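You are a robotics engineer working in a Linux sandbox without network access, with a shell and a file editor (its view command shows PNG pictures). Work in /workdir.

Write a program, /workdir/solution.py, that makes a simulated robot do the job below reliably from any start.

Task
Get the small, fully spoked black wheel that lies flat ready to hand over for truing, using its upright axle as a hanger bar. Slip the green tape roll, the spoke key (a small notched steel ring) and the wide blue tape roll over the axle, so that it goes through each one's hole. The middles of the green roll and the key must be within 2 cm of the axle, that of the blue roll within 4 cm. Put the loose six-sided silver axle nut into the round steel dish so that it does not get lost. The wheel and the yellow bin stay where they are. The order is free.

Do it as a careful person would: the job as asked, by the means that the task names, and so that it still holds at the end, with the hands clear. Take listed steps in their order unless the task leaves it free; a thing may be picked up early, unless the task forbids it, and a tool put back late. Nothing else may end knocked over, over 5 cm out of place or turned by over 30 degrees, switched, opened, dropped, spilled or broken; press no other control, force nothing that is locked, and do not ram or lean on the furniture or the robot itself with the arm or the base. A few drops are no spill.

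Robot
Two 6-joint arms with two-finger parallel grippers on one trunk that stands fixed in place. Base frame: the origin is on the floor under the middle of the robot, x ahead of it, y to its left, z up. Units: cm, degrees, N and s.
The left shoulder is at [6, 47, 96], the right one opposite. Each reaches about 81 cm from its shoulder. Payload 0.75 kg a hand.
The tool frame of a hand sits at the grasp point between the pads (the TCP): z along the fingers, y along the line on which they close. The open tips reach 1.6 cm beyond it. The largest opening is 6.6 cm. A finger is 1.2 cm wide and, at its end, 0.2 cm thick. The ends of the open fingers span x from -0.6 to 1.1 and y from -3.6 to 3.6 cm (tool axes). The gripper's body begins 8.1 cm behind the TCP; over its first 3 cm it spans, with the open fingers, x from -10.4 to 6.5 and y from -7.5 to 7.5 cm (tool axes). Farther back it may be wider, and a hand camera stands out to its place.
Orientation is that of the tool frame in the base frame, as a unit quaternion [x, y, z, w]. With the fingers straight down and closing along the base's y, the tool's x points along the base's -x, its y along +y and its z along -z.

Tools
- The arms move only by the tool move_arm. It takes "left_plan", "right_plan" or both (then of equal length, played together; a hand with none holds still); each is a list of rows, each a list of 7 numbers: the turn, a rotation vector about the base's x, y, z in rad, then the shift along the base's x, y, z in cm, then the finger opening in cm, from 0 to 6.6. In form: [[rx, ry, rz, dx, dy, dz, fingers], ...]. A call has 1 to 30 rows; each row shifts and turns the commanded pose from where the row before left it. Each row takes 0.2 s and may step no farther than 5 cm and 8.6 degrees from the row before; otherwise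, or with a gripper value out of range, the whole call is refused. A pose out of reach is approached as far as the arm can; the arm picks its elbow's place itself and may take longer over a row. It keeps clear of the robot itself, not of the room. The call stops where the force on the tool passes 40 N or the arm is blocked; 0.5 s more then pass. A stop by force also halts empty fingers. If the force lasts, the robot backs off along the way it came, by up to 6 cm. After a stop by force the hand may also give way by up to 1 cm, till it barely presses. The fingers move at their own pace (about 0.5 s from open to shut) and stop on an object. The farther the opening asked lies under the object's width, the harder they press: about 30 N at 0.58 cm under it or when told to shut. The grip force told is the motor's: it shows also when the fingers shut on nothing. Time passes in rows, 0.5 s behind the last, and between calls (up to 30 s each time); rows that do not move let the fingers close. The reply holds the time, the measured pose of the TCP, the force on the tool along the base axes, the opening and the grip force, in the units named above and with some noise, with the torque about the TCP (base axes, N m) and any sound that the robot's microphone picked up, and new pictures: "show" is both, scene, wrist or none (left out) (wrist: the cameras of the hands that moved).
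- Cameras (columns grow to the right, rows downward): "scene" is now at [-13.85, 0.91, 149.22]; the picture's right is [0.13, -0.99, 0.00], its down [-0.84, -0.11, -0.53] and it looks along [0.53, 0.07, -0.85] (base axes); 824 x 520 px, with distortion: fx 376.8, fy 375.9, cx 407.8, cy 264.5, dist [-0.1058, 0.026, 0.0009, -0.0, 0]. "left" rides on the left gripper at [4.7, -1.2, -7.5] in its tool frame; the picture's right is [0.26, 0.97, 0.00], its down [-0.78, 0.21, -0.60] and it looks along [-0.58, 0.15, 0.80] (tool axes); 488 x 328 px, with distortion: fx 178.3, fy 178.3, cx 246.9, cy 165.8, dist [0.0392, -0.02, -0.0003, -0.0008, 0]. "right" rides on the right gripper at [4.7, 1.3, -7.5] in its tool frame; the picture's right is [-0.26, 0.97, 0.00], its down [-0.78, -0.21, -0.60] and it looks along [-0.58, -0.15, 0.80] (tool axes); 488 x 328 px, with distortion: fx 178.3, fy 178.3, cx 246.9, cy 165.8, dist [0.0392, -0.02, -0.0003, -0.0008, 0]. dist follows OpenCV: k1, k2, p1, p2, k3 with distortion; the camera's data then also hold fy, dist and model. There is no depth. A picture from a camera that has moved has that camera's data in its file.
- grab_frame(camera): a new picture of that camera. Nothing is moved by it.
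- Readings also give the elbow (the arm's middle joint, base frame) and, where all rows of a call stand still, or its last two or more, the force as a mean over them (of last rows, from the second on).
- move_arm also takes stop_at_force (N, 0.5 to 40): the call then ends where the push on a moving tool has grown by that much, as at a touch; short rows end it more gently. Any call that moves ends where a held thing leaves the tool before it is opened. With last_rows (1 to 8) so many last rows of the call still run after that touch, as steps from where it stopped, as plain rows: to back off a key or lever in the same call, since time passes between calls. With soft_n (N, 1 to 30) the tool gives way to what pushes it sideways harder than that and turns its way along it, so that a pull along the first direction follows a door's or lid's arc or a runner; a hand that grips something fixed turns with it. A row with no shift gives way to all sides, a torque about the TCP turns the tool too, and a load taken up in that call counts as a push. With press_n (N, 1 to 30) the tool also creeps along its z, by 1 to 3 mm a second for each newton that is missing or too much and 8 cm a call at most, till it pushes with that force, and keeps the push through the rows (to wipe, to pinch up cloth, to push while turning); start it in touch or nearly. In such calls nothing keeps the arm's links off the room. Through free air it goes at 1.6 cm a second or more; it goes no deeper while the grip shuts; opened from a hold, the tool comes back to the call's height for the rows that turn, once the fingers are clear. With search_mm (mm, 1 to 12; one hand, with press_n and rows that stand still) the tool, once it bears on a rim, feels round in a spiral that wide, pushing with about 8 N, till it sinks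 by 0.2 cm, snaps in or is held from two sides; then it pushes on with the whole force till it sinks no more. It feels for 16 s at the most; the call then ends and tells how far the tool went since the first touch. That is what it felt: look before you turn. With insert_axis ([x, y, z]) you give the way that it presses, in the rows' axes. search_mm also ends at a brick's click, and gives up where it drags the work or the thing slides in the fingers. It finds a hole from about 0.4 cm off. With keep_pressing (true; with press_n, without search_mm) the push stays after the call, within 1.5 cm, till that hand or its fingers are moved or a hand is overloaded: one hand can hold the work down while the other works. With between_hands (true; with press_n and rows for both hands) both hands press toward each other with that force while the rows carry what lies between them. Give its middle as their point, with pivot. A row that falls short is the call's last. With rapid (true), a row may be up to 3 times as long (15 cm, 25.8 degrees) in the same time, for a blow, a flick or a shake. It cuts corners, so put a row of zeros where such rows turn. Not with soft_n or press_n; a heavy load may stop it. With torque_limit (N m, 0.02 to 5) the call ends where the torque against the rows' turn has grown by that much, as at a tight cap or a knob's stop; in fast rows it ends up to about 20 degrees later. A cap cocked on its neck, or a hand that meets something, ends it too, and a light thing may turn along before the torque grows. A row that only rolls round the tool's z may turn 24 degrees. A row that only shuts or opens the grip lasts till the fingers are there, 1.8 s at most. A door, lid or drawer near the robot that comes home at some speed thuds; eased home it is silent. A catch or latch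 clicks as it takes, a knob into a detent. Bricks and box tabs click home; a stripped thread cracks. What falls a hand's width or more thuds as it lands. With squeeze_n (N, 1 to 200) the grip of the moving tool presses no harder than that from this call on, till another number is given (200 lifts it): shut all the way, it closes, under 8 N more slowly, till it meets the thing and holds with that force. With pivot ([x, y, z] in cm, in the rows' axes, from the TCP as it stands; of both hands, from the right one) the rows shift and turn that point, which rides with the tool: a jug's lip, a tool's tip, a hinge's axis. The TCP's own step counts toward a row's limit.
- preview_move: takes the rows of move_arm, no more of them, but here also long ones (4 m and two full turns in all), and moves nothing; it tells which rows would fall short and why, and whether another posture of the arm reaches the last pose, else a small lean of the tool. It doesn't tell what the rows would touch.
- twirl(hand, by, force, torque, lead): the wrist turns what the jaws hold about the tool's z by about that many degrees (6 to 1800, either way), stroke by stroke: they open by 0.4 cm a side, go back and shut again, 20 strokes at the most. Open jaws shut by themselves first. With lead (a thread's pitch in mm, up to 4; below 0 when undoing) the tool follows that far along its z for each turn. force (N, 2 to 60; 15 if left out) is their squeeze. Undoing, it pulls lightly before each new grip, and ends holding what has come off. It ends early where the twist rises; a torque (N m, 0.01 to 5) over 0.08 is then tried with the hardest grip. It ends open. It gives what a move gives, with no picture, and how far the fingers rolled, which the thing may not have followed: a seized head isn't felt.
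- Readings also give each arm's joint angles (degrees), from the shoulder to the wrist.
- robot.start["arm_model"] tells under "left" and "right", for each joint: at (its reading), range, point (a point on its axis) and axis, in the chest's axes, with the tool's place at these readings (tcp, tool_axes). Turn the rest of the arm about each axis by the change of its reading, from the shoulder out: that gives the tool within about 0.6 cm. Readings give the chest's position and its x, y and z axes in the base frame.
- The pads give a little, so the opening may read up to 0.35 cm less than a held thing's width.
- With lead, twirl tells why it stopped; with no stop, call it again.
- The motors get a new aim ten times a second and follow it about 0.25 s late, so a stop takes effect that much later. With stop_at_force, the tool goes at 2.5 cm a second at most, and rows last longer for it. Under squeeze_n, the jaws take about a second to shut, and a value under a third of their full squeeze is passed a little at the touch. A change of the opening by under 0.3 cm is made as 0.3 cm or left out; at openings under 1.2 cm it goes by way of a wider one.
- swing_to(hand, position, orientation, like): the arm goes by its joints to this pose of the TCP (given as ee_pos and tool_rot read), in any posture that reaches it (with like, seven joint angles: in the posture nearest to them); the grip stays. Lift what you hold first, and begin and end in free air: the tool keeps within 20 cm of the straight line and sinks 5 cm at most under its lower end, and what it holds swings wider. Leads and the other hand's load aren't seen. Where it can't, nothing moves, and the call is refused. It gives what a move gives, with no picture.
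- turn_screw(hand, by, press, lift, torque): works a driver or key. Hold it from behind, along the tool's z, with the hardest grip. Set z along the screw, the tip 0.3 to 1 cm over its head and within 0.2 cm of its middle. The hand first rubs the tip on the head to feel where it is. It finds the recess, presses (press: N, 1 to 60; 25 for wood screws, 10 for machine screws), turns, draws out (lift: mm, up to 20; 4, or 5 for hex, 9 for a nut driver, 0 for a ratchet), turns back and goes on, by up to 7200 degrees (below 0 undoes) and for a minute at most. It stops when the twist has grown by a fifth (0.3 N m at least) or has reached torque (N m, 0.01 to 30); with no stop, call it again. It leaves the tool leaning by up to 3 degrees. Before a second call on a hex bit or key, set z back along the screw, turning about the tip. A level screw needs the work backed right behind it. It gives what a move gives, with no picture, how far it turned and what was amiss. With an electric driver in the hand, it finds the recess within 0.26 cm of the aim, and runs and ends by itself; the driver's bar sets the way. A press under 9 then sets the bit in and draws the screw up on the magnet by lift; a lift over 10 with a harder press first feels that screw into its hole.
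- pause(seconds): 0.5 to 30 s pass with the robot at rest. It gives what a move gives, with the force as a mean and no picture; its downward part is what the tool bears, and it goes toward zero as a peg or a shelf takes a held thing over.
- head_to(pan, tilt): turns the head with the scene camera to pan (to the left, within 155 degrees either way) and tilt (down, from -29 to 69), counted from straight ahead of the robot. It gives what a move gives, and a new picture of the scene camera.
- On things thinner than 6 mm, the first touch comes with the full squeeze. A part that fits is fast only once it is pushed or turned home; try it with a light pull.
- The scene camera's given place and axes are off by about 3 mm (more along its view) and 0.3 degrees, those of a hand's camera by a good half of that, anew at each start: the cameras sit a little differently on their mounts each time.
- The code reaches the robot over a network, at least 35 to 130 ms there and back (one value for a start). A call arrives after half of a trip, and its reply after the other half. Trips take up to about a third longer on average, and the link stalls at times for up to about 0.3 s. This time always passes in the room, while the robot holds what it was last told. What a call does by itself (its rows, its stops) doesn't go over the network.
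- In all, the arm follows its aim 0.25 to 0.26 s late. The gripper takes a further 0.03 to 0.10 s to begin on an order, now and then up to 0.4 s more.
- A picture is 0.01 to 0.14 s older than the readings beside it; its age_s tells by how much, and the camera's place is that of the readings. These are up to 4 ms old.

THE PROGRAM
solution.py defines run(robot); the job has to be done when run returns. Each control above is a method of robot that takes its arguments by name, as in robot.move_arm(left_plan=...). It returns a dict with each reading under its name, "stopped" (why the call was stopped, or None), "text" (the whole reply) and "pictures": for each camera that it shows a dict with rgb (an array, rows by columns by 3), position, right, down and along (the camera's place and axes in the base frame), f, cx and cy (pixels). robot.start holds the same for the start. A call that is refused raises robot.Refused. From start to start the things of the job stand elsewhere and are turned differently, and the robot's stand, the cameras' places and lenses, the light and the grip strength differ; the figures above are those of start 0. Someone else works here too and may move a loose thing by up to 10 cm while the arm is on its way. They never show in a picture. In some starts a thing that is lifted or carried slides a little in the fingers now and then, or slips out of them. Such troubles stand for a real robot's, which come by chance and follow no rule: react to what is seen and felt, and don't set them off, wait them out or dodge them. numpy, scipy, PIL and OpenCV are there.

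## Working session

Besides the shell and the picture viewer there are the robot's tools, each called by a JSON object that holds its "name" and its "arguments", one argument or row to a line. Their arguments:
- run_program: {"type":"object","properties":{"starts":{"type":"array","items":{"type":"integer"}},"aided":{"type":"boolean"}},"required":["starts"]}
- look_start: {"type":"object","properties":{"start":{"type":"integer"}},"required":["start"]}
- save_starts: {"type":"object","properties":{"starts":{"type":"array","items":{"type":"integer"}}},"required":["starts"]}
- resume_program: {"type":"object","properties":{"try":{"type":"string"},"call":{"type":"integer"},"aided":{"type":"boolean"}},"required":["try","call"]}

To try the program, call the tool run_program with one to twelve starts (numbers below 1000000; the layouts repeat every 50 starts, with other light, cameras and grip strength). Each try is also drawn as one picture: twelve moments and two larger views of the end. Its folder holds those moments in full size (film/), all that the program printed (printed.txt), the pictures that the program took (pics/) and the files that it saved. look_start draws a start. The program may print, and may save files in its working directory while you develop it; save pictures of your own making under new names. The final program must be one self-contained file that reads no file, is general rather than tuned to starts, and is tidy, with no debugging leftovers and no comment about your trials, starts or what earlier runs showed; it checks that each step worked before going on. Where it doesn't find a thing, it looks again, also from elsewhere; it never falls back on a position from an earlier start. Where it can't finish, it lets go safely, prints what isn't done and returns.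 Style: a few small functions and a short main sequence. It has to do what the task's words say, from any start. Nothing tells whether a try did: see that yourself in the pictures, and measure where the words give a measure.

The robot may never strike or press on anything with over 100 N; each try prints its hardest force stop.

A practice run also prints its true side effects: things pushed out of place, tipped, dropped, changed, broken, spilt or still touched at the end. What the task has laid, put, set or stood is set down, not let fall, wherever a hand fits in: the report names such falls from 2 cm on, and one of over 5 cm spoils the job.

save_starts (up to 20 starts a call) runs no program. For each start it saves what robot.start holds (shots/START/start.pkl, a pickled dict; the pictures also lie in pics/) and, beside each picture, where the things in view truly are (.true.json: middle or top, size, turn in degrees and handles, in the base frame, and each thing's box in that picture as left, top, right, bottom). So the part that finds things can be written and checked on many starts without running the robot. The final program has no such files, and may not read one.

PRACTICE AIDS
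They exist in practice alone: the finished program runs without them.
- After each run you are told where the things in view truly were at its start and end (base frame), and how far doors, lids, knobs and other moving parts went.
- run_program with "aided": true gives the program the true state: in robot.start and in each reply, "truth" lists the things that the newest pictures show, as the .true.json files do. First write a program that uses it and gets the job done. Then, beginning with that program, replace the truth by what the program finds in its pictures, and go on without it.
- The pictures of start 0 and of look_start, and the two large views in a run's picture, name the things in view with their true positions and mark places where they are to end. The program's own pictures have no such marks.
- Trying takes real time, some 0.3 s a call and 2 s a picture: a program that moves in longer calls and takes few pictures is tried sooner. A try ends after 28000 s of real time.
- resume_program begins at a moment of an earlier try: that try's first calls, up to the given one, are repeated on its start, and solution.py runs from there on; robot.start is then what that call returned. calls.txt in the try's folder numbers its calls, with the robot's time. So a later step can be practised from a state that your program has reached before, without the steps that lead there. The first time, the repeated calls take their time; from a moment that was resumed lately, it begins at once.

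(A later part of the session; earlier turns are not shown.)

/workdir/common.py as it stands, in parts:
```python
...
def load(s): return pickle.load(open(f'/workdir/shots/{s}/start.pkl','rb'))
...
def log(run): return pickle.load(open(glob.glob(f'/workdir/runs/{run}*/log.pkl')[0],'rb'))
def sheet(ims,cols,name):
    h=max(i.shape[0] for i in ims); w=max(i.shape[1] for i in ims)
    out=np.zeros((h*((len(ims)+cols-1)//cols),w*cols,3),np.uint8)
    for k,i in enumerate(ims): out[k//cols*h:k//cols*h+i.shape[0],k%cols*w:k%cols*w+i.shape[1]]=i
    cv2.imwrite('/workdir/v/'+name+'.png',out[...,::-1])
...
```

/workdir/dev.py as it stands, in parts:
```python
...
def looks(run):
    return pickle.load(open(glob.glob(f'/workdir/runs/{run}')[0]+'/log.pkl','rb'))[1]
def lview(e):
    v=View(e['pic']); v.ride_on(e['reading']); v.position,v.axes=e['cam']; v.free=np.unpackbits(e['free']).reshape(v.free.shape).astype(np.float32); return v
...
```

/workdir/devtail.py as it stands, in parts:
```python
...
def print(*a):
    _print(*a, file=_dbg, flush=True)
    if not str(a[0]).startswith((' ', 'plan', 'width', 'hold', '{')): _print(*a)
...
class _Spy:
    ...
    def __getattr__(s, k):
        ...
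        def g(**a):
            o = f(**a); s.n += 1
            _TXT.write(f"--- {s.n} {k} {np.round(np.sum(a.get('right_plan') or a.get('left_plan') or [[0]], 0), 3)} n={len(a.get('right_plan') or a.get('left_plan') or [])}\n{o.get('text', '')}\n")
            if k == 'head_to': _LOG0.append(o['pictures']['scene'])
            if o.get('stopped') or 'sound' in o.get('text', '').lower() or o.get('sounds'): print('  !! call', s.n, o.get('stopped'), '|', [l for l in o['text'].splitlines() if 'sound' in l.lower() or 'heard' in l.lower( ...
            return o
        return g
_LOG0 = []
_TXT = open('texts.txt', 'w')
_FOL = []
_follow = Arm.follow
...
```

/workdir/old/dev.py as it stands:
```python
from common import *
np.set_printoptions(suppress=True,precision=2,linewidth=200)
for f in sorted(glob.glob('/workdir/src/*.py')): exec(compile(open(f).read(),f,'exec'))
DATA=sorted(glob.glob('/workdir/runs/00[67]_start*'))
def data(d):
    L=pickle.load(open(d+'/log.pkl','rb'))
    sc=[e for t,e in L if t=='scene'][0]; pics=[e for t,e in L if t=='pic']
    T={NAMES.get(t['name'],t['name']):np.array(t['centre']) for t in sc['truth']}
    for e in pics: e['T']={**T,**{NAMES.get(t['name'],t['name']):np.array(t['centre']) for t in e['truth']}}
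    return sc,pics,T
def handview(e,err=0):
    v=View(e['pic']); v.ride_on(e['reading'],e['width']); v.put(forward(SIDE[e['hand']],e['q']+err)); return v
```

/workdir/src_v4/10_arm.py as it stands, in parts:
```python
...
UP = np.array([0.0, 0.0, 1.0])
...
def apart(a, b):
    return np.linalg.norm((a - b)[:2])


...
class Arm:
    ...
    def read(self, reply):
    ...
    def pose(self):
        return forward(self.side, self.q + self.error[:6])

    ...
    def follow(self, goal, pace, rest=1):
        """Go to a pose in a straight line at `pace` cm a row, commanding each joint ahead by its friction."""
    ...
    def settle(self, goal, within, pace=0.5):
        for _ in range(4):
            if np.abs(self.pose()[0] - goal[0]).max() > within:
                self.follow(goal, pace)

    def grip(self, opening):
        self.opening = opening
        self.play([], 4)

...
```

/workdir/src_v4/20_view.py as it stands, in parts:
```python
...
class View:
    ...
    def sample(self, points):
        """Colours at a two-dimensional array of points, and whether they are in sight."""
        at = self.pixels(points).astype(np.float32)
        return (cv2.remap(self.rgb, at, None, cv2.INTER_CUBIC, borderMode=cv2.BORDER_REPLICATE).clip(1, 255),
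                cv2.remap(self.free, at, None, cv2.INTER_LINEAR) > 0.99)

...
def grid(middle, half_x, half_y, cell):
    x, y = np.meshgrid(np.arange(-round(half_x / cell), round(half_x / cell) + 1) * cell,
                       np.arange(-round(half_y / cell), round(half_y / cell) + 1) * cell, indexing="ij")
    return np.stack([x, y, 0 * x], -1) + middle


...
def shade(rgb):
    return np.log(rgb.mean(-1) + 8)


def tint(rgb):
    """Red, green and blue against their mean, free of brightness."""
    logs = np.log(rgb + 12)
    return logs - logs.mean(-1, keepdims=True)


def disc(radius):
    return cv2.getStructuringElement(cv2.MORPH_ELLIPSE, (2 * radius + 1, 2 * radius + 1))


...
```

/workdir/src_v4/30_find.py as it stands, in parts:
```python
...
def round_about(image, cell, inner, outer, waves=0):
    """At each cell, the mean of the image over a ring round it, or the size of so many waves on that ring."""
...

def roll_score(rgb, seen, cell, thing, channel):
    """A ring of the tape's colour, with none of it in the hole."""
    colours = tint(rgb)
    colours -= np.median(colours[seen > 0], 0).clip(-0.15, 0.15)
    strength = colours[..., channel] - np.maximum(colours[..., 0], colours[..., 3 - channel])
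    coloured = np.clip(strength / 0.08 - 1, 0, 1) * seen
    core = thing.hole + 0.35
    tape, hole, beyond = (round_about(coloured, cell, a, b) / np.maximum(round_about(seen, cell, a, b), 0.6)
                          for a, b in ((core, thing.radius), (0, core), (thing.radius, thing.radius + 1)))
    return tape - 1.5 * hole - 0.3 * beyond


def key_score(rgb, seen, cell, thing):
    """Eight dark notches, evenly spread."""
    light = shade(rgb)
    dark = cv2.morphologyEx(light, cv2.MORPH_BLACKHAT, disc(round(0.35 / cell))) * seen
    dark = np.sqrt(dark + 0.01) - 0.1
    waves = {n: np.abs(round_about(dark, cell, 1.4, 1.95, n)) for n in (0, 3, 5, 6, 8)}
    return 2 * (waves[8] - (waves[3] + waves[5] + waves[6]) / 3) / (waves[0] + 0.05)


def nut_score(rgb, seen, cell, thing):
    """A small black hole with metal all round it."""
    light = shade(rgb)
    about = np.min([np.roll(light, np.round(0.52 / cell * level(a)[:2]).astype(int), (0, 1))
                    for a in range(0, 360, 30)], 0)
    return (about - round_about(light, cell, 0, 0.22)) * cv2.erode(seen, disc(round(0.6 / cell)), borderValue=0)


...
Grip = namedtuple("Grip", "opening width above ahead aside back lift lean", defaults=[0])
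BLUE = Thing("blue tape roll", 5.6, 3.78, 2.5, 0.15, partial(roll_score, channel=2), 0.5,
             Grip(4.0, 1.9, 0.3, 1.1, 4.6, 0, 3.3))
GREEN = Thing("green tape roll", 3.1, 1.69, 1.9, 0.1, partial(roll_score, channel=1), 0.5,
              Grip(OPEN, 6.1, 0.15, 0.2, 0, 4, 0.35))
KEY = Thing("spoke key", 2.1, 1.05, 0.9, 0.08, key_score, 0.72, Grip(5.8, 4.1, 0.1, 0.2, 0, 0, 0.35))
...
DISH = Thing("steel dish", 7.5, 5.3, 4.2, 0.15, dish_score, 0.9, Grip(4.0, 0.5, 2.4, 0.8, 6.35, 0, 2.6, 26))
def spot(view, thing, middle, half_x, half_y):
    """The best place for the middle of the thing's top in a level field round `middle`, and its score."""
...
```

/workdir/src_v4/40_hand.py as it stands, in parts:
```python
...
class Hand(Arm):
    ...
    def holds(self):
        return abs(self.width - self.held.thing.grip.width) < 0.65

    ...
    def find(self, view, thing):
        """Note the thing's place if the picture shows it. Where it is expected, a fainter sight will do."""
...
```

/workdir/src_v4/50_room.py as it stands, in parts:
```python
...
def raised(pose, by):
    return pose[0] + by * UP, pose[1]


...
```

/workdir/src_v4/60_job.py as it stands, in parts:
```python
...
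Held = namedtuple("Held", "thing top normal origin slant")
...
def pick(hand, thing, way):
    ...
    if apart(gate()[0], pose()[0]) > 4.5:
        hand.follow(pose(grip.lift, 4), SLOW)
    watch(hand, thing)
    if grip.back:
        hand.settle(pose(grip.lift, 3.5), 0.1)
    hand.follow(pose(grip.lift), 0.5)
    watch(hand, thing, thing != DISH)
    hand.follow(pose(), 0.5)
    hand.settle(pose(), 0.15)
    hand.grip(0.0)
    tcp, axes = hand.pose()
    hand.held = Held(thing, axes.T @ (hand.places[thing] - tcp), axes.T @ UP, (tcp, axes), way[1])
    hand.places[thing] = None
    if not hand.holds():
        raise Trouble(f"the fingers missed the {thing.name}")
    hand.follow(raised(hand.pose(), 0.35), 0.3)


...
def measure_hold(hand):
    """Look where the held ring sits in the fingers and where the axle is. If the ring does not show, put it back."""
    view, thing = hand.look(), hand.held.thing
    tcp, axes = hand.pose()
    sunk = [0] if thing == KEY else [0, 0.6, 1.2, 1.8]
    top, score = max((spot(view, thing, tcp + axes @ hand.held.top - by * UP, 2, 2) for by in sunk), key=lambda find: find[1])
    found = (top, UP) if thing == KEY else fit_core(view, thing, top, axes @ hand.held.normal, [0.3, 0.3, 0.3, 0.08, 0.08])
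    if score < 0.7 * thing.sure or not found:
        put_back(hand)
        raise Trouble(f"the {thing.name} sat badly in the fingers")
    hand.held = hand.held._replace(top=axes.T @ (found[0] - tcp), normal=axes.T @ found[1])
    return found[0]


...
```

View /workdir/v/a.png

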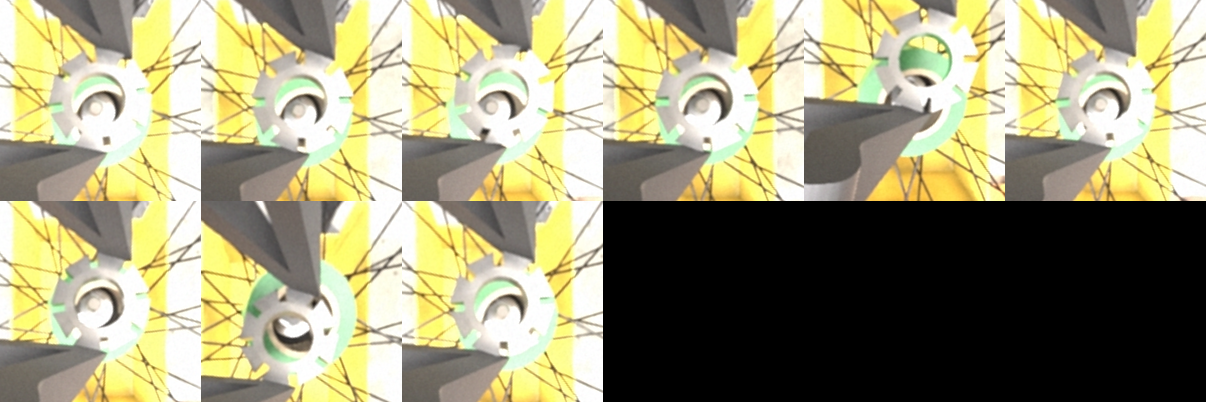

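```bash
cd /workdir; cat > t_heldkey.py <<'E'
from dev import *
import sys
def variant(f):
    def sc(rgb, seen, cell, thing):
        light = np.log(f(rgb)+8)
        dark = cv2.morphologyEx(light, cv2.MORPH_BLACKHAT, disc(round(0.35 / cell))) * seen
        dark = np.sqrt(dark + 0.01) - 0.1
        waves = {n: np.abs(round_about(dark, cell, 1.4, 1.95, n)) for n in (0, 3, 5, 6, 8)}
        return 2 * (waves[8] - (waves[3] + waves[5] + waves[6]) / 3) / (waves[0] + 0.05)
    return sc
V={'mean':variant(lambda r:r.mean(-1)),'min':variant(lambda r:r.min(-1)),'blue':variant(lambda r:r[...,2]),'rb':variant(lambda r:np.minimum(r[...,0],r[...,2]))}
out=[]
for d in sorted(sum((glob.glob(f'/workdir/runs/{p}') for p in sys.argv[1:]),[])):
    L=pickle.load(open(d+'/log.pkl','rb'))[1]
    W=[np.array(e['truth']['wheel']['centre']) for e in L if 'wheel' in e['truth']][0]
    for i,e in enumerate(L):
        t=e['truth'].get('key')
        if not t or t['centre'][2]<95 or e['hand']!='right': continue
        v=lview(e); c=np.array(t['centre'])+np.r_[(e['wheel']-W)[:2],.45]
        if apart(v.position,c)>14: continue
        held=bool(e['held']); h=2 if held else 5
        P=grid(c,h+3.1,h+3.1,.08); rgb,seen=v.sample(P); dist=np.hypot(*(P-c)[...,:2].transpose(2,0,1)); ins=np.abs(P-c).max(-1)<=h
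        r=dict(run=d.split('/')[-1],i=i,held=held,tilt=t['tilt'])
        for n,f in V.items():
            s=f(rgb,seen.astype(np.float32),.08,KEY); r[n]=(s[dist<.6].max(),s[ins&(dist>1.0)].max())
        out.append(r)
for held in (True,False):
  for bad in (False,True):
    o=[r for r in out if r['held']==held and ('start58' in r['run'])==bad]
    for n in V:
        if o:
            a=np.array([r[n] for r in o]); print('held' if held else 'hung','58' if bad else 'normal',n,len(o),'tp',np.percentile(a[:,0],[0,2,10,50]),'fp',np.percentile(a[:,1],[50,90,98,100]),'margin',np.percentile(a[:,0]-a[:,1],[0,2,10]))
E
time python3 t_heldkey.py '014*' '02[34]*'
```

```text
held normal mean 108 tp [0.54 0.69 0.86 1.08] fp [0.42 0.58 0.63 0.68] margin [0.12 0.38 0.48]
held normal min 108 tp [0.62 0.77 0.91 1.11] fp [0.43 0.57 0.64 0.74] margin [0.21 0.43 0.5 ]
held normal blue 108 tp [0.61 0.74 0.9  1.1 ] fp [0.43 0.57 0.67 0.77] margin [0.17 0.36 0.48]
held normal rb 108 tp [0.62 0.77 0.91 1.11] fp [0.43 0.57 0.64 0.74] margin [0.21 0.43 0.5 ]
held 58 mean 9 tp [0.15 0.15 0.16 0.22] fp [0.46 0.51 0.52 0.53] margin [-0.36 -0.35 -0.32]
held 58 min 9 tp [0.31 0.34 0.45 0.63] fp [0.35 0.48 0.5  0.51] margin [-0.02  0.01  0.15]
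held 58 blue 9 tp [0.31 0.34 0.45 0.64] fp [0.35 0.48 0.5  0.51] margin [-0.01  0.02  0.15]
held 58 rb 9 tp [0.31 0.34 0.45 0.63] fp [0.35 0.48 0.5  0.51] margin [-0.02  0.01  0.16]
hung normal mean 156 tp [0.2  0.23 0.81 1.06] fp [0.51 0.59 0.63 0.66] margin [-0.2  -0.18  0.32]
hung normal min 156 tp [0.25 0.3  0.81 1.06] fp [0.52 0.58 0.62 0.64] margin [-0.12 -0.09  0.33]
hung normal blue 156 tp [0.25 0.3  0.82 1.07] fp [0.5  0.58 0.61 0.64] margin [-0.11 -0.1   0.34]
hung normal rb 156 tp [0.25 0.3  0.81 1.07] fp [0.52 0.58 0.62 0.64] margin [-0.12 -0.09  0.33]
real	0m12.920s
user	0m10.246s
sys	0m0.948s
```

```bash
cd /workdir; cat > t_sum.py <<'E'
import pickle,sys,numpy as np
np.set_printoptions(suppress=True,precision=2,linewidth=200)
for f in sys.argv[1:]:
    O=pickle.load(open(f,'rb'))
    for n in ('blue','green','key','nut','dish'):
        for bad in (False,True):
            o=[r for r in O if r['n']==n and ('start58' in r['run'])==bad]
            if not o: continue
            tp=np.array([r['tp'] for r in o if r['tp'] is not None]); fp=np.array([r['fp'] for r in o]); s={'blue':.5,'green':.5,'key':.72,'nut':.65,'dish':.9}[n]
            print(f,n,'58' if bad else 'ok',len(tp),'found',(tp>s).mean().round(3),np.percentile(tp,[10,25,50]),'fp',np.percentile(fp,[50,99,100]),(fp>s).sum())
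E
(ONLY='blue green key' python3 t_stat.py s0.pkl '024_start5[0-8]' '023_start3[1-5]' '012_start21' &) ; sleep 8
python3 - <<'E'
import re
p='/workdir/src/30_find.py'; s=open(p).read()
s=s.replace('''    """A ring of the tape's colour, with none of it in the hole."""
    colours = tint(rgb)
    colours -= np.median(colours[seen > 0], 0).clip(-0.15, 0.15)
    strength = colours[..., channel] - np.maximum(colours[..., 0], colours[..., 3 - channel])
    coloured = np.clip(strength / 0.08 - 1, 0, 1) * seen
''','''    """A ring of the tape's colour, with none of it in the hole. In glare, a slight lack of red is all that shows."""
    colours = tint(rgb)
    colours -= np.median(colours[seen > 0], 0).clip(-0.15, 0.15)
    strength = np.where(rgb[..., channel] > 250, 3 * (colours[..., channel] - colours[..., 0]),
                        colours[..., channel] - np.maximum(colours[..., 0], colours[..., 3 - channel]))
    seen = seen * (rgb.min(-1) < 245)
    coloured = np.clip(strength / 0.08 - 1, 0, 1) * seen
''')
s=s.replace('''    """Eight dark notches, evenly spread."""
    light = shade(rgb)
''','''    """Eight dark or coloured notches, evenly spread."""
    light = shade(rgb.min(-1, keepdims=True))
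''')
open(p,'w').write(s)
E
time ONLY='blue green key' python3 t_stat.py s1.pkl '024_start5[0-8]' '023_start3[1-5]' '012_start21'; sleep 5; python3 t_sum.py s0.pkl s1.pkl
```

```text
s0.pkl blue ok 109 found 0.862 [0.26 0.85 0.92] fp [0.19 0.21 0.23] 0
s0.pkl blue 58 735 found 0.029 [0.   0.03 0.15] fp [0.12 0.24 0.53] 1
s0.pkl green ok 225 found 0.676 [0.   0.2  0.85] fp [0.19 0.26 0.29] 0
s0.pkl green 58 117 found 0.744 [0.   0.34 0.78] fp [0.   0.28 0.56] 1
s0.pkl key ok 343 found 0.356 [0. 0. 0.] fp [0.48 0.64 0.73] 1
s0.pkl key 58 696 found 0.161 [0.   0.03 0.24] fp [0.47 0.68 0.74] 1
s1.pkl blue ok 109 found 0.862 [0.26 0.85 0.92] fp [0.19 0.21 0.23] 0
s1.pkl blue 58 735 found 0.679 [0.   0.36 0.69] fp [0.18 0.23 0.27] 0
s1.pkl green ok 225 found 0.676 [0.   0.2  0.85] fp [0.19 0.26 0.29] 0
s1.pkl green 58 117 found 0.744 [0.   0.34 0.84] fp [0.3  0.44 0.69] 1
s1.pkl key ok 343 found 0.329 [0. 0. 0.] fp [0.47 0.62 0.74] 1
s1.pkl key 58 696 found 0.158 [0.   0.04 0.24] fp [0.46 0.66 0.7 ] 0
real	4m31.958s
user	4m19.815s
sys	0m8.811s
```

```bash
cd /workdir; python3 - <<'E'
import pickle,numpy as np
A,B=[pickle.load(open(f,'rb')) for f in ('s0.pkl','s1.pkl')]
for a,b in zip(A,B):
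    if a['n']=='key' and 'start58' not in a['run'] and a['tp'] and (a['tp']>.72)!=(b['tp']>.72): print(a['run'],a['i'],round(a['tp'],2),round(b['tp'],2),a['tcp'],a['c'])
d=np.array([(a['tp'],b['tp'],np.linalg.norm(a['tcp']-a['c'])) for a,b in zip(A,B) if a['n']=='key' and 'start58' not in a['run'] and a['tp'] and a['tp']>.5])
for lo,hi in((0,5),(5,12),(12,20),(20,40)):
    m=(d[:,2]>=lo)&(d[:,2]<hi); print(lo,hi,m.sum(),d[m,:2].mean(0),d[m,:2].min(0))
for b in B:
    if b['n']=='green' and b['fp']>.45: print(b)
E
```

```text
012_start21 0 0.89 0.61 [ -3.1 -37.5  97.1] [ -2.4 -14.   78.4]
012_start21 2 0.9 0.54 [ -2.  -30.   89.8] [ -2.4 -14.   78.4]
012_start21 3 0.84 0.43 [ -1.2 -29.8  86. ] [ -2.4 -14.   78.4]
012_start21 20 0.94 0.64 [ -6.2 -24.   86.2] [ -2.4 -14.   78.4]
012_start21 21 0.89 0.49 [ -5.9 -23.9  81.1] [ -2.4 -14.   78.4]
012_start21 22 0.92 0.57 [ -4.  -18.4  79.6] [ -2.4 -14.   78.4]
023_start33 16 0.79 0.71 [ -2.2 -38.6  97.1] [  8.7 -14.7  78.4]
023_start33 25 0.9 0.7 [  3.3 -26.4  85.8] [  8.7 -14.7  78.4]
024_start55 1 0.73 0.72 [ -3.5 -10.8 105. ] [  6.1 -21.5  78.4]
0 5 36 [1.14918952 1.10939314] [0.91567993 0.57324832]
5 12 30 [1.06616308 1.02788373] [0.57265098 0.48769084]
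12 20 27 [1.01049868 0.93996516] [0.58648752 0.42992028]
20 40 49 [0.84324717 0.83126401] [0.52224454 0.51355286]
{'run': '024_start58', 'i': 0, 'n': 'green', 'tp': np.float64(-0.49768300478294525), 'fp': np.float64(0.6942610293099065), 'fpat': array([  2.4, -11.5,  79.9]), 'tcp': array([ -2. , -37.9,  96.9]), 'c': array([  0. , -14.4,  78.9]), 'w': 6.61, 'held': None}
{'run': '024_start58', 'i': 200, 'n': 'green', 'tp': None, 'fp': np.float64(0.4511280260535472), 'fpat': array([ -4.5, -33.9,  79.9]), 'tcp': array([ -3.6, -11. , 105. ]), 'c': array([ 0.3,  0.3, 97.8]), 'w': 6.61, 'held': None}
{'run': '024_start58', 'i': 252, 'n': 'green', 'tp': None, 'fp': np.float64(0.45422525624004756), 'fpat': array([ -2.4, -36.2,  79.9]), 'tcp': array([ -3.4, -10. , 105.4]), 'c': array([ 0.3,  0.3, 97.8]), 'w': 6.58, 'held': None}
```

```bash
cd /workdir; python3 - <<'E'
p='/workdir/src/30_find.py'; s=open(p).read()
a=s.index('def roll_score'); b=s.index('def nut_score')
s=s[:a]+'''def roll_score(rgb, seen, cell, thing, channel, against):
    """A ring of the tape's colour, with none of it in the hole. Glare pales the colour, and plain white tells nothing."""
    colours = tint(rgb)
    colours -= np.median(colours[seen > 0], 0).clip(-0.15, 0.15)
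    strength = colours[..., channel] - against(np.delete(colours, channel, -1), axis=-1)
    seen = seen * (rgb.min(-1) < 245)
    coloured = np.clip(strength / np.where(rgb[..., channel] > 250, 0.02, 0.08) - 1, 0, 1) * seen
    core = thing.hole + 0.35
    tape, hole, beyond = (round_about(coloured, cell, a, b) / np.maximum(round_about(seen, cell, a, b), 0.6)
                          for a, b in ((core, thing.radius), (0, core), (thing.radius, thing.radius + 1)))
    return tape - 1.5 * hole - 0.3 * beyond


def key_score(rgb, seen, cell, thing):
    """Eight notches, evenly spread, that are darker or more coloured than the steel."""
    def notches(light):
        dark = cv2.morphologyEx(light, cv2.MORPH_BLACKHAT, disc(round(0.35 / cell))) * seen
        dark = np.sqrt(dark + 0.01) - 0.1
        waves = {n: np.abs(round_about(dark, cell, 1.4, 1.95, n)) for n in (0, 3, 5, 6, 8)}
        return 2 * (waves[8] - (waves[3] + waves[5] + waves[6]) / 3) / (waves[0] + 0.05)
    return np.maximum(notches(shade(rgb)), notches(shade(rgb.min(-1, keepdims=True))))


'''+s[b:]
s=s.replace("partial(roll_score, channel=2)","partial(roll_score, channel=2, against=np.mean)").replace("partial(roll_score, channel=1)","partial(roll_score, channel=1, against=np.max)")
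open(p,'w').write(s)
E
sed -i 's/for i,e in enumerate(L):$/for i,e in enumerate(L[:130]):/' t_stat.py
(ONLY='key' python3 t_stat.py s3.pkl '024_start5[0-8]' '023_start3[1-5]' '012_start21' &) ; time ONLY='blue green' python3 t_stat.py s2.pkl '024_*' '023_*' '012_*' '014_*'; sleep 20; python3 t_sum.py s2.pkl s3.pkl
```

```text
s2.pkl blue ok 366 found 0.811 [0.03 0.74 0.92] fp [0.19 0.25 0.58] 1
s2.pkl blue 58 130 found 0.531 [0.   0.   0.58] fp [0.18 0.24 0.31] 0
s2.pkl green ok 845 found 0.653 [0.   0.13 0.85] fp [0.19 0.31 0.4 ] 0
s2.pkl green 58 117 found 0.744 [0.   0.34 0.84] fp [0.23 0.3  0.71] 1
s3.pkl key ok 343 found 0.356 [0. 0. 0.] fp [0.49 0.65 0.74] 1
s3.pkl key 58 130 found 0.146 [0.   0.03 0.2 ] fp [0.48 0.63 0.63] 0
real	2m6.382s
user	2m1.819s
sys	0m2.976s
```

```bash
cd /workdir; python3 - <<'E'
p='/workdir/src/60_job.py'; s=open(p).read()
s=s.replace('''    hand.settle(pose(), 0.15)
    hand.grip(0.0)
    tcp, axes = hand.pose()
    hand.held = Held(thing, axes.T @ (hand.places[thing] - tcp), axes.T @ UP, (tcp, axes), way[1])
    hand.places[thing] = None
    if not hand.holds():
''','''    hand.settle(pose(), 0.15)
    if hand.pose()[0][2] > pose()[0][2] + 0.18:  # The fingers stand on the ledge: take the weight off them.
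        hand.follow(raised(hand.pose(), 0.1), 0.3)
    tcp, axes = hand.pose()
    hand.held = Held(thing, axes.T @ (hand.places[thing] - tcp), axes.T @ UP, (tcp, axes), way[1])
    hand.places[thing] = None
    hand.grip(0.0)
    if not hand.holds():
''')
s=s.replace('''    sunk = [0] if thing == KEY else [0, 0.6, 1.2, 1.8]
    top, score = max((spot(view, thing, tcp + axes @ hand.held.top - by * UP, 2, 2) for by in sunk), key=lambda find: find[1])
''','''    sunk, slid = ([0], 1) if thing == KEY else ([0, 0.6, 1.2, 1.8], 2)
    finds = (spot(view, thing, tcp + axes @ hand.held.top - by * UP, slid, slid) for by in sunk)
    top, score = max(finds, key=lambda find: find[1])
''')
open(p,'w').write(s)
E
grep -h '^hold \[' runs/02[34]*/dbg.txt runs/014*/dbg.txt | grep -v 58 | awk '{print}' | python3 -c "
import sys,re,numpy as np
a=np.array([[float(x) for x in re.findall(r'-?\d+\.\d*',l)] for l in sys.stdin]); n=np.linalg.norm(a[:,:3],axis=1); print(len(a),np.sort(n)[-15:].round(2))"
python3 - <<'E'
from dev import *
a=looks('024_start58')[0]['pic']['rgb']; b=looks('011_start8')[0]['pic']['rgb']
q=[1,5,10,20,30,40,50,55,60,65,70,80]
print(np.percentile(b,q),np.percentile(a,q))
E
```

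```text
102 [0.22 0.23 0.24 0.24 0.25 0.27 0.28 0.3  0.34 0.4  0.42 0.48 0.57 1.49
 1.77]
[ 13.  23.  26.  31.  38.  53.  64.  75.  87.  95. 101. 110.] [ 57.  76.  83.  96. 117. 148. 184. 215. 245. 252. 254. 255.]
```

```bash
cd /workdir; cat build.sh; python3 - <<'E'
p='/workdir/devtail.py'; s=open(p).read()
s=s.replace("            o = f(**a); s.n += 1\n","""            o = f(**a); s.n += 1
            for c, p in (o.get('pictures') or {}).items():
                if c in _GAIN:
                    x = np.asarray(p['rgb'], np.float32) * _GAIN[c]
                    p['rgb'] = (np.interp(x, [0, 230, 290], [0, 230, 255]) + np.random.normal(0, 1.5, x.shape)).clip(0, 255).astype(np.uint8)
""")
s=s.replace("_LOG0 = []\n","_LOG0 = []\n_GAIN = {}\n")
open(p,'w').write(s)
E
./build.sh; python3 -c "import ast;ast.parse(open('/workdir/solution.py').read())"
```

```text
#!/bin/sh
cd /workdir; cat src/*.py > solution.py; [ "$1" = final ] || cat devtail.py >> solution.py; python3 -c "exec(open('solution.py').read())" && wc -l solution.py
1140 solution.py
```

{"name": "run_program", "arguments": {
  "starts": [58,175,76,224,253,55,63,64],
  "aided": true
}}

```text
start 58: the program ran to its end; ended at 1406 s after 793 calls; force stops 0; side effects: none; picture: runs/033_start58/film.png
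truly, at the start (base frame, cm): front axle nut middle [54.6, 39.9, 78.4], turned 105.0 degrees; steel parts dish middle [36.6, 47.4, 80.1], turned -101.0 degrees; insulating tape middle [45.0, -24.4, 78.9], turned -51.0 degrees; small laced wheel middle [45.0, -10.0, 92.8], turned -90.0 degrees; spoke key middle [42.0, -33.9, 78.4], turned 88.0 degrees; masking tape middle [37.3, -51.7, 79.2], turned 21.0 degrees; parts bin middle [45.0, -10.0, 84.2], turned -90.0 degrees
truly, at the end (base frame, cm): front axle nut middle [37.5, 45.9, 79.8], turned 78.0 degrees; steel parts dish middle [36.6, 47.4, 80.1], turned -101.0 degrees; insulating tape middle [45.0, -9.8, 97.9], turned -48.0 degrees; small laced wheel middle [45.0, -10.0, 92.8], turned -90.0 degrees; spoke key middle [45.2, -9.5, 99.2], turned 101.0 degrees; masking tape middle [45.0, -10.0, 96.9], turned 37.0 degrees; reflector bag middle [63.2, -46.4, 81.1], turned -90.0 degrees; spanner middle [43.0, -75.0, 78.4], turned -8.0 degrees
again: the green tape roll is not where it was
again: the spoke key is not where it was
again: the spoke key is not seen on the axle
again: the spoke key is not in sight
again: the spoke key is not in sight
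again: the spoke key is not in sight
again: the spoke key is not in sight
again: the spoke key is not in sight
again: the spoke key is not in sight
again: the spoke key is not in sight
again: the spoke key is not in sight
again: the spoke key is not in sight
again: the spoke key is not in sight
again: the spoke key is not in sight
again: the spoke key is not in sight
again: the spoke key is not in sight
again: the spoke key is not in sight
done: the blue tape roll is on the axle
done: the green tape roll is on the axle
NOT DONE: the spoke key is on the axle
done: the right hand is clear
done: the nut is in the dish
done: the dish is in its place
done: the left hand is clear

start 175: the program ran to its end; ended at 226 s after 140 calls; force stops 0; side effects: none; picture: runs/033_start175/film.png
truly, at the start (base frame, cm): front axle nut middle [51.7, 43.4, 78.4], turned -128.0 degrees; steel parts dish middle [38.0, 43.3, 80.1], turned -94.0 degrees; insulating tape middle [36.1, -28.3, 78.9], turned -9.0 degrees; small laced wheel middle [45.0, -10.0, 92.8], turned -90.0 degrees; spoke key middle [45.6, -29.4, 78.4], turned -92.0 degrees; masking tape middle [41.1, -54.4, 79.2], turned -131.0 degrees; parts bin middle [45.0, -10.0, 84.2], turned -90.0 degrees
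truly, at the end (base frame, cm): front axle nut middle [39.1, 42.1, 79.8], turned -104.0 degrees; steel parts dish middle [38.0, 43.3, 80.1], turned -94.0 degrees; insulating tape middle [44.8, -10.1, 97.9], turned 0.0 degrees; small laced wheel middle [45.0, -10.0, 92.8], turned -90.0 degrees; spoke key middle [44.4, -10.3, 99.2], turned -104.0 degrees; masking tape middle [44.7, -9.8, 96.9], turned -117.0 degrees; reflector bag middle [63.3, -46.4, 81.1], turned -90.0 degrees; spanner middle [43.0, -75.0, 78.4], turned -8.0 degrees
done: the blue tape roll is on the axle
done: the green tape roll is on the axle
done: the spoke key is on the axle
done: the right hand is clear
done: the nut is in the dish
done: the dish is in its place
done: the left hand is clear

start 76: the program ran to its end; ended at 225 s after 138 calls; force stops 0; side effects: none; picture: runs/033_start76/film.png
truly, at the start (base frame, cm): front axle nut middle [51.5, 48.5, 78.4], turned 70.0 degrees; steel parts dish middle [48.1, 62.5, 80.1], turned -66.0 degrees; insulating tape middle [49.7, -16.8, 78.9], turned 12.0 degrees; small laced wheel middle [50.0, 0.0, 92.8], turned -90.0 degrees; spoke key middle [50.3, -26.1, 78.4], turned 115.0 degrees; masking tape middle [50.4, -37.4, 79.2], turned 174.0 degrees; parts bin middle [50.0, 0.0, 84.2], turned -90.0 degrees
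truly, at the end (base frame, cm): front axle nut middle [48.8, 61.0, 79.8], turned 85.0 degrees; steel parts dish middle [48.1, 62.5, 80.1], turned -66.0 degrees; insulating tape middle [50.2, 0.2, 97.9], turned -8.0 degrees; small laced wheel middle [50.0, 0.0, 92.8], turned -90.0 degrees; spoke key middle [50.5, 0.4, 99.3], turned 118.0 degrees; masking tape middle [50.0, 0.5, 96.9], turned -169.0 degrees; reflector bag middle [68.2, -36.4, 81.1], turned -90.0 degrees; spanner middle [48.0, -65.0, 78.4], turned -8.0 degrees
again: the spoke key is not where it was
done: the blue tape roll is on the axle
done: the green tape roll is on the axle
done: the spoke key is on the axle
done: the right hand is clear
done: the nut is in the dish
done: the dish is in its place
done: the left hand is clear

start 224: the program ran to its end; ended at 286 s after 176 calls; force stops 0; side effects: none; picture: runs/033_start224/film.png
truly, at the start (base frame, cm): front axle nut middle [50.7, 7.5, 78.4], turned -147.0 degrees; steel parts dish middle [42.8, 21.2, 80.1], turned -97.0 degrees; insulating tape middle [41.3, -40.7, 78.9], turned 20.0 degrees; small laced wheel middle [45.0, -5.0, 92.8], turned -90.0 degrees; spoke key middle [51.0, -36.2, 78.4], turned -169.0 degrees; masking tape middle [45.0, -60.4, 79.2], turned -90.0 degrees; parts bin middle [45.0, -5.0, 84.2], turned -90.0 degrees
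truly, at the end (base frame, cm): front axle nut middle [43.2, 19.9, 79.8], turned -137.0 degrees; steel parts dish middle [42.7, 21.6, 80.1], turned -97.0 degrees; insulating tape middle [45.3, -4.8, 97.8], turned 30.0 degrees; small laced wheel middle [45.0, -5.0, 92.8], turned -90.0 degrees; spoke key middle [45.4, -4.7, 99.2], turned -160.0 degrees; masking tape middle [44.9, -4.9, 96.9], turned -71.0 degrees; reflector bag middle [63.3, -41.4, 81.1], turned -90.0 degrees; spanner middle [43.0, -70.0, 78.4], turned -8.0 degrees
again: the spoke key is not where it was
done: the blue tape roll is on the axle
done: the green tape roll is on the axle
done: the spoke key is on the axle
done: the right hand is clear
done: the nut is in the dish
done: the dish is in its place
done: the left hand is clear

start 253: the program ran to its end; ended at 223 s after 139 calls; force stops 0; side effects: none; picture: runs/033_start253/film.png
truly, at the start (base frame, cm): front axle nut middle [53.4, 11.3, 78.4], turned -70.0 degrees; steel parts dish middle [39.1, 36.5, 80.1], turned -41.0 degrees; insulating tape middle [34.9, -47.4, 78.9], turned 111.0 degrees; small laced wheel middle [45.0, -10.0, 92.8], turned -90.0 degrees; spoke key middle [42.1, -38.3, 78.4], turned -158.0 degrees; masking tape middle [45.0, -60.3, 79.2], turned -90.0 degrees; parts bin middle [45.0, -10.0, 84.2], turned -90.0 degrees; nipple tray middle [45.5, 77.0, 78.8], turned -90.0 degrees
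truly, at the end (base frame, cm): front axle nut middle [39.7, 34.8, 79.8], turned -66.0 degrees; steel parts dish middle [39.1, 36.5, 80.1], turned -41.0 degrees; insulating tape middle [44.9, -9.7, 97.8], turned 146.0 degrees; small laced wheel middle [45.0, -10.0, 92.8], turned -90.0 degrees; spoke key middle [44.9, -9.4, 99.2], turned -146.0 degrees; masking tape middle [45.1, -9.6, 96.9], turned -56.0 degrees; reflector bag middle [63.3, -46.4, 81.1], turned -90.0 degrees; spanner middle [43.0, -75.0, 78.4], turned -8.0 degrees
again: the green tape roll is not where it was
done: the blue tape roll is on the axle
done: the green tape roll is on the axle
done: the spoke key is on the axle
done: the right hand is clear
done: the nut is in the dish
done: the dish is in its place
done: the left hand is clear

start 55: the program ran to its end; ended at 216 s after 136 calls; force stops 0; side effects: none; picture: runs/033_start55/film.png
truly, at the start (base frame, cm): front axle nut middle [45.4, 15.5, 78.4], turned -135.0 degrees; steel parts dish middle [35.1, 39.2, 80.1], turned -14.0 degrees; insulating tape middle [34.0, -36.7, 78.9], turned -80.0 degrees; small laced wheel middle [40.0, -5.0, 92.8], turned -90.0 degrees; spoke key middle [46.1, -26.5, 78.4], turned 41.0 degrees; masking tape middle [35.0, -49.6, 79.2], turned -10.0 degrees; parts bin middle [40.0, -5.0, 84.2], turned -90.0 degrees
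truly, at the end (base frame, cm): front axle nut middle [35.8, 37.6, 79.8], turned -103.0 degrees; steel parts dish middle [35.1, 39.2, 80.1], turned -14.0 degrees; insulating tape middle [40.0, -4.8, 97.8], turned -78.0 degrees; small laced wheel middle [40.0, -5.0, 92.8], turned -90.0 degrees; spoke key middle [40.1, -4.5, 99.2], turned 32.0 degrees; masking tape middle [39.7, -4.6, 96.9], turned -4.0 degrees; reflector bag middle [58.2, -41.4, 81.1], turned -90.0 degrees; spanner middle [38.0, -70.0, 78.4], turned -8.0 degrees
done: the blue tape roll is on the axle
done: the green tape roll is on the axle
done: the spoke key is on the axle
done: the right hand is clear
done: the nut is in the dish
done: the dish is in its place
done: the left hand is clear

start 63: the program ran to its end; ended at 230 s after 142 calls; force stops 0; side effects: none; picture: runs/033_start63/film.png
truly, at the start (base frame, cm): front axle nut middle [55.4, 42.2, 78.4], turned 11.0 degrees; steel parts dish middle [39.6, 55.3, 80.1], turned 70.0 degrees; insulating tape middle [33.7, -30.4, 78.9], turned -55.0 degrees; small laced wheel middle [45.0, -5.0, 92.8], turned -90.0 degrees; spoke key middle [49.5, -20.2, 78.4], turned -76.0 degrees; masking tape middle [48.9, -41.3, 79.2], turned -62.0 degrees; parts bin middle [45.0, -5.0, 84.2], turned -90.0 degrees
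truly, at the end (base frame, cm): front axle nut middle [40.2, 53.8, 79.8], turned -13.0 degrees; steel parts dish middle [39.6, 55.3, 80.1], turned 70.0 degrees; insulating tape middle [45.1, -4.7, 97.7], turned -51.0 degrees; small laced wheel middle [45.0, -5.0, 92.8], turned -90.0 degrees; spoke key middle [45.1, -4.5, 99.2], turned -54.0 degrees; masking tape middle [44.9, -4.5, 96.9], turned -41.0 degrees; reflector bag middle [63.2, -41.4, 81.1], turned -90.0 degrees; spanner middle [43.0, -70.0, 78.4], turned -8.0 degrees
truly, parts that move: bleed button slides from 0 (shut) to 4 (open) mm: -0 at the start, -0 to -0 on the way, -0 at the end
done: the blue tape roll is on the axle
done: the green tape roll is on the axle
done: the spoke key is on the axle
done: the right hand is clear
done: the nut is in the dish
done: the dish is in its place
done: the left hand is clear

start 64: the program ran to its end; ended at 213 s after 133 calls; force stops 0; side effects: none; picture: runs/033_start64/film.png
truly, at the start (base frame, cm): front axle nut middle [49.9, 29.4, 78.4], turned 121.0 degrees; steel parts dish middle [32.4, 48.3, 80.1], turned -175.0 degrees; insulating tape middle [29.2, -36.8, 78.9], turned 58.0 degrees; small laced wheel middle [40.0, -5.0, 92.8], turned -90.0 degrees; spoke key middle [39.0, -28.8, 78.4], turned -10.0 degrees; masking tape middle [38.4, -50.7, 79.2], turned 172.0 degrees; parts bin middle [40.0, -5.0, 84.2], turned -90.0 degrees
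truly, at the end (base frame, cm): front axle nut middle [33.4, 46.8, 79.8], turned 120.0 degrees; steel parts dish middle [32.4, 48.3, 80.1], turned -175.0 degrees; insulating tape middle [40.1, -4.7, 97.8], turned 35.0 degrees; small laced wheel middle [40.0, -5.0, 92.8], turned -90.0 degrees; spoke key middle [40.1, -4.5, 99.2], turned -7.0 degrees; masking tape middle [40.1, -4.2, 97.0], turned -165.0 degrees; reflector bag middle [58.2, -41.4, 81.1], turned -90.0 degrees; spanner middle [38.0, -70.0, 78.4], turned -8.0 degrees
done: the blue tape roll is on the axle
done: the green tape roll is on the axle
done: the spoke key is on the axle
done: the right hand is clear
done: the nut is in the dish
done: the dish is in its place
done: the left hand is clear
```

```bash
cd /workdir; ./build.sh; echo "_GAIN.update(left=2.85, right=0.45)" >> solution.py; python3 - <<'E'
from dev import *
L=looks('033_start58'); ims=[]
for i,e in enumerate(L):
    t=e['truth'].get('key')
    if t and t['centre'][2]>95 and e['hand']=='right' and not e['held'] and apart(e['pose'][0],e['wheel'])<5:
        v=lview(e); c=np.r_[e['wheel'][:2],99.7]
        print(i,t['centre'],t['tilt'],[(lambda r:((r[0]-c).round(1).tolist(),round(r[1],2)))(spot(v,KEY,c,h,h)) for h in (5,1)])
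        ims.append(v.sample(grid(c,6,6,.04))[0].astype(np.uint8))
        if len(ims)==4: break
sheet(ims,4,'a')
E
```

```text
1140 solution.py
28 [45.2, -9.5, 99.2] 12 [([-3.7, 1.7, 0.0], np.float64(0.61)), ([0.3, 0.7, 0.0], np.float64(0.35))]
29 [45.2, -9.5, 99.2] 12 [([-3.9, 1.3, 0.0], np.float64(0.55)), ([-0.5, 0.1, 0.0], np.float64(0.1))]
30 [45.2, -9.5, 99.2] 12 [([-3.7, 1.7, 0.0], np.float64(0.61)), ([0.3, 0.7, 0.0], np.float64(0.29))]
31 [45.2, -9.5, 99.2] 12 [([-1.7, 3.5, 0.0], np.float64(0.55)), ([0.0, 0.7, 0.0], np.float64(0.06))]
```

View /workdir/v/a.png

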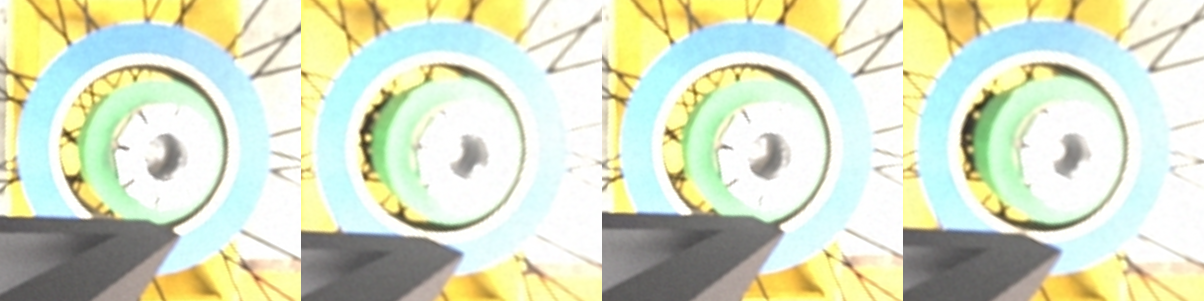

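{"name": "run_program", "arguments": {
  "starts": [65,66,67],
  "aided": true
}}

```text
start 65: the program ran to its end; ended at 1107 s after 617 calls; force stops 0; side effects: none; picture: runs/034_start65/film.png
truly, at the start (base frame, cm): front axle nut middle [44.7, 29.9, 78.4], turned -128.0 degrees; steel parts dish middle [41.6, 53.7, 80.1], turned 175.0 degrees; insulating tape middle [35.0, -37.6, 78.9], turned 178.0 degrees; small laced wheel middle [45.0, -5.0, 92.8], turned -90.0 degrees; spoke key middle [45.2, -25.9, 78.4], turned -176.0 degrees; masking tape middle [46.3, -43.6, 79.2], turned 178.0 degrees; parts bin middle [45.0, -5.0, 84.2], turned -90.0 degrees
truly, at the end (base frame, cm): front axle nut middle [42.3, 52.3, 79.8], turned -59.0 degrees; steel parts dish middle [41.6, 53.7, 80.1], turned 175.0 degrees; insulating tape middle [45.0, -5.0, 98.0], turned -180.0 degrees; small laced wheel middle [45.0, -5.0, 92.8], turned -90.0 degrees; spoke key middle [45.2, -4.8, 99.4], turned 168.0 degrees; masking tape middle [45.1, -4.7, 96.9], turned -168.0 degrees; reflector bag middle [63.3, -41.4, 81.1], turned -90.0 degrees; spanner middle [43.0, -70.0, 78.4], turned -8.0 degrees
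again: the steel dish is not where it was
again: the steel dish is not in sight
again: the steel dish is not in sight
again: the steel dish is not in sight
again: the steel dish is not in sight
again: the steel dish is not in sight
done: the blue tape roll is on the axle
done: the green tape roll is on the axle
done: the spoke key is on the axle
done: the right hand is clear
done: the nut is in the dish
done: the dish is in its place
done: the left hand is clear

start 66: the program ran to its end; ended at 1154 s after 673 calls; force stops 0; side effects: none; picture: runs/034_start66/film.png
truly, at the start (base frame, cm): front axle nut middle [49.2, 6.3, 78.4], turned 47.0 degrees; steel parts dish middle [41.4, 37.8, 80.1], turned -81.0 degrees; insulating tape middle [41.4, -32.2, 78.9], turned -71.0 degrees; small laced wheel middle [45.0, -5.0, 92.8], turned -90.0 degrees; spoke key middle [45.9, -42.7, 78.4], turned -117.0 degrees; masking tape middle [45.0, -53.4, 79.2], turned -90.0 degrees; parts bin middle [45.0, -5.0, 84.2], turned -90.0 degrees
truly, at the end (base frame, cm): 
again: the steel dish is not in sight
again: the steel dish is not in sight
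again: the steel dish is not in sight
again: the steel dish is not where it was
again: left arm stopped: stopped in row 7 (left hand): the held thing left the tool; the commanded pose is now the measured one
again: the steel dish is not in sight
again: the steel dish is not in sight
again: the steel dish is not in sight
done: the blue tape roll is on the axle
done: the green tape roll is on the axle
done: the spoke key is on the axle
done: the right hand is clear
NOT DONE: the nut is in the dish
done: the dish is in its place
done: the left hand is clear

start 67: the program ran to its end; ended at 1096 s after 620 calls; force stops 0; side effects: none; picture: runs/034_start67/film.png
truly, at the start (base frame, cm): front axle nut middle [45.7, 29.7, 78.4], turned -105.0 degrees; steel parts dish middle [43.8, 53.6, 80.1], turned 52.0 degrees; insulating tape middle [32.9, -27.7, 78.9], turned 8.0 degrees; small laced wheel middle [40.0, -5.0, 92.8], turned -90.0 degrees; spoke key middle [39.1, -17.9, 78.4], turned 119.0 degrees; masking tape middle [31.7, -41.9, 79.2], turned -145.0 degrees; parts bin middle [40.0, -5.0, 84.2], turned -90.0 degrees
truly, at the end (base frame, cm): front axle nut middle [45.7, 29.7, 78.4], turned -105.0 degrees; steel parts dish middle [43.8, 53.6, 80.1], turned 52.0 degrees; insulating tape middle [39.9, -4.8, 98.1], turned -3.0 degrees; small laced wheel middle [40.0, -5.0, 92.8], turned -90.0 degrees; spoke key middle [40.1, -4.6, 99.5], turned 120.0 degrees; masking tape middle [40.0, -5.0, 96.9], turned -146.0 degrees; reflector bag middle [58.3, -41.4, 81.1], turned -90.0 degrees; spanner middle [38.0, -70.0, 78.4], turned -8.0 degrees
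again: the blue tape roll sat badly in the fingers
again: right arm stopped: stopped in row 4 (right hand): the held thing left the tool; the commanded pose is now the measured one
again: the axle nut is not in sight
again: the axle nut is not in sight
again: the axle nut is not in sight
again: the axle nut is not in sight
again: the steel dish is not in sight
again: the steel dish is not in sight
again: the steel dish is not in sight
again: the steel dish is not in sight
done: the blue tape roll is on the axle
done: the green tape roll is on the axle
done: the spoke key is on the axle
done: the right hand is clear
NOT DONE: the nut is in the dish
done: the dish is in its place
done: the left hand is clear
```

```bash
cd /workdir; grep -n -v '^       \|^  look' runs/034_start67/dbg.txt | sed -n 1,12p | cut -c1-150;  python3 - <<'E'
from dev import *
ims=[]
for r in ('034_start65','034_start66','034_start67'):
    L=[e for e in looks(r) if e['hand']=='left']
    for e in L[:8:2]:
        v=lview(e); t=e['truth'].get('dish'); im=e['pic']['rgb'].copy()
        if t:
            c=np.array(t['centre'])+[0,0,2.1]; p,s=spot(v,DISH,c,3,3); cv2.putText(im,f'{s:.2f} {(p-c).round(1)}',(4,320),0,.5,(255,0,0))
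        ims.append(im)
sheet(ims,4,'a')
E
grep -A2 'look.* l ' runs/034_start67/dbg.txt | grep -v true | head -24 | cut -c1-150
```

```text
10:plan blue tape roll [60.  37.  -4.6] 3.15
23:width 2.13 [ 0.05  0.09 -0.02]
27:hold at rest [0.54 0.42 0.51]
28:again: the blue tape roll sat badly in the fingers
33:hold: hangs blue tape roll False
37:plan blue tape roll [60.  37.  -4.6] 3.17
50:width 1.92 [-0.07 -0.03 -0.01]
54:hold [-0.07  0.2  -0.06] top-W [  0.14  -0.44 105.17]
58:hold [ 0.02 -0.01  0.05] top-W [  0.08  -0.11 103.56]
62:hold [-0.01  0.02 -0.05] top-W [ 0.13 -0.1  99.3 ]
63:hold at rest [ 0.08  0.05 -0.01]
66:hold: hangs blue tape roll True
  look 43 l t=259 tcp-W [-1.95 37.99 97.06] w 6.59 F 6 matched 0 rim False
       sees {}
  look 44 l t=265 tcp-W [ -3.93  11.73 104.73] w 6.59 F 14 matched 0 rim False
       sees {}
  look 45 l t=270 tcp-W [-5.8  26.96 89.92] w 6.59 F 7 matched 0 rim False
       sees {}
  look 46 l t=274 tcp-W [ 6.53 46.71 92.82] w 6.59 F 13 matched 0 rim False
       sees {}
  look 47 l t=280 tcp-W [ 8.   25.   89.68] w 6.59 F 6 matched 0 rim False
       sees {'nut': [5.1, 34.1, 78.9]}
  look 48 l t=285 tcp-W [-5.03 53.48 93.28] w 6.59 F 8 matched 0 rim False
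       sees {}
  look 49 l t=290 tcp-W [-12.28  25.83  90.07] w 6.59 F 6 matched 0 rim False
       sees {}
  look 50 l t=296 tcp-W [ 8.57 56.9  93.22] w 6.59 F 12 matched 0 rim False
       sees {}
  look 51 l t=303 tcp-W [ 4.22 13.27 98.78] w 6.59 F 10 matched 0 rim False
       sees {}
  look 52 l t=306 tcp-W [-3.83 22.66 98.84] w 6.59 F 15 matched 0 rim False
       sees {}
  look 53 l t=312 tcp-W [-8.65 57.07 92.98] w 6.59 F 6 matched 0 rim False
       sees {}
  look 54 l t=319 tcp-W [-5.65 14.97 99.05] w 6.59 F 12 matched 0 rim False
       sees {}
```

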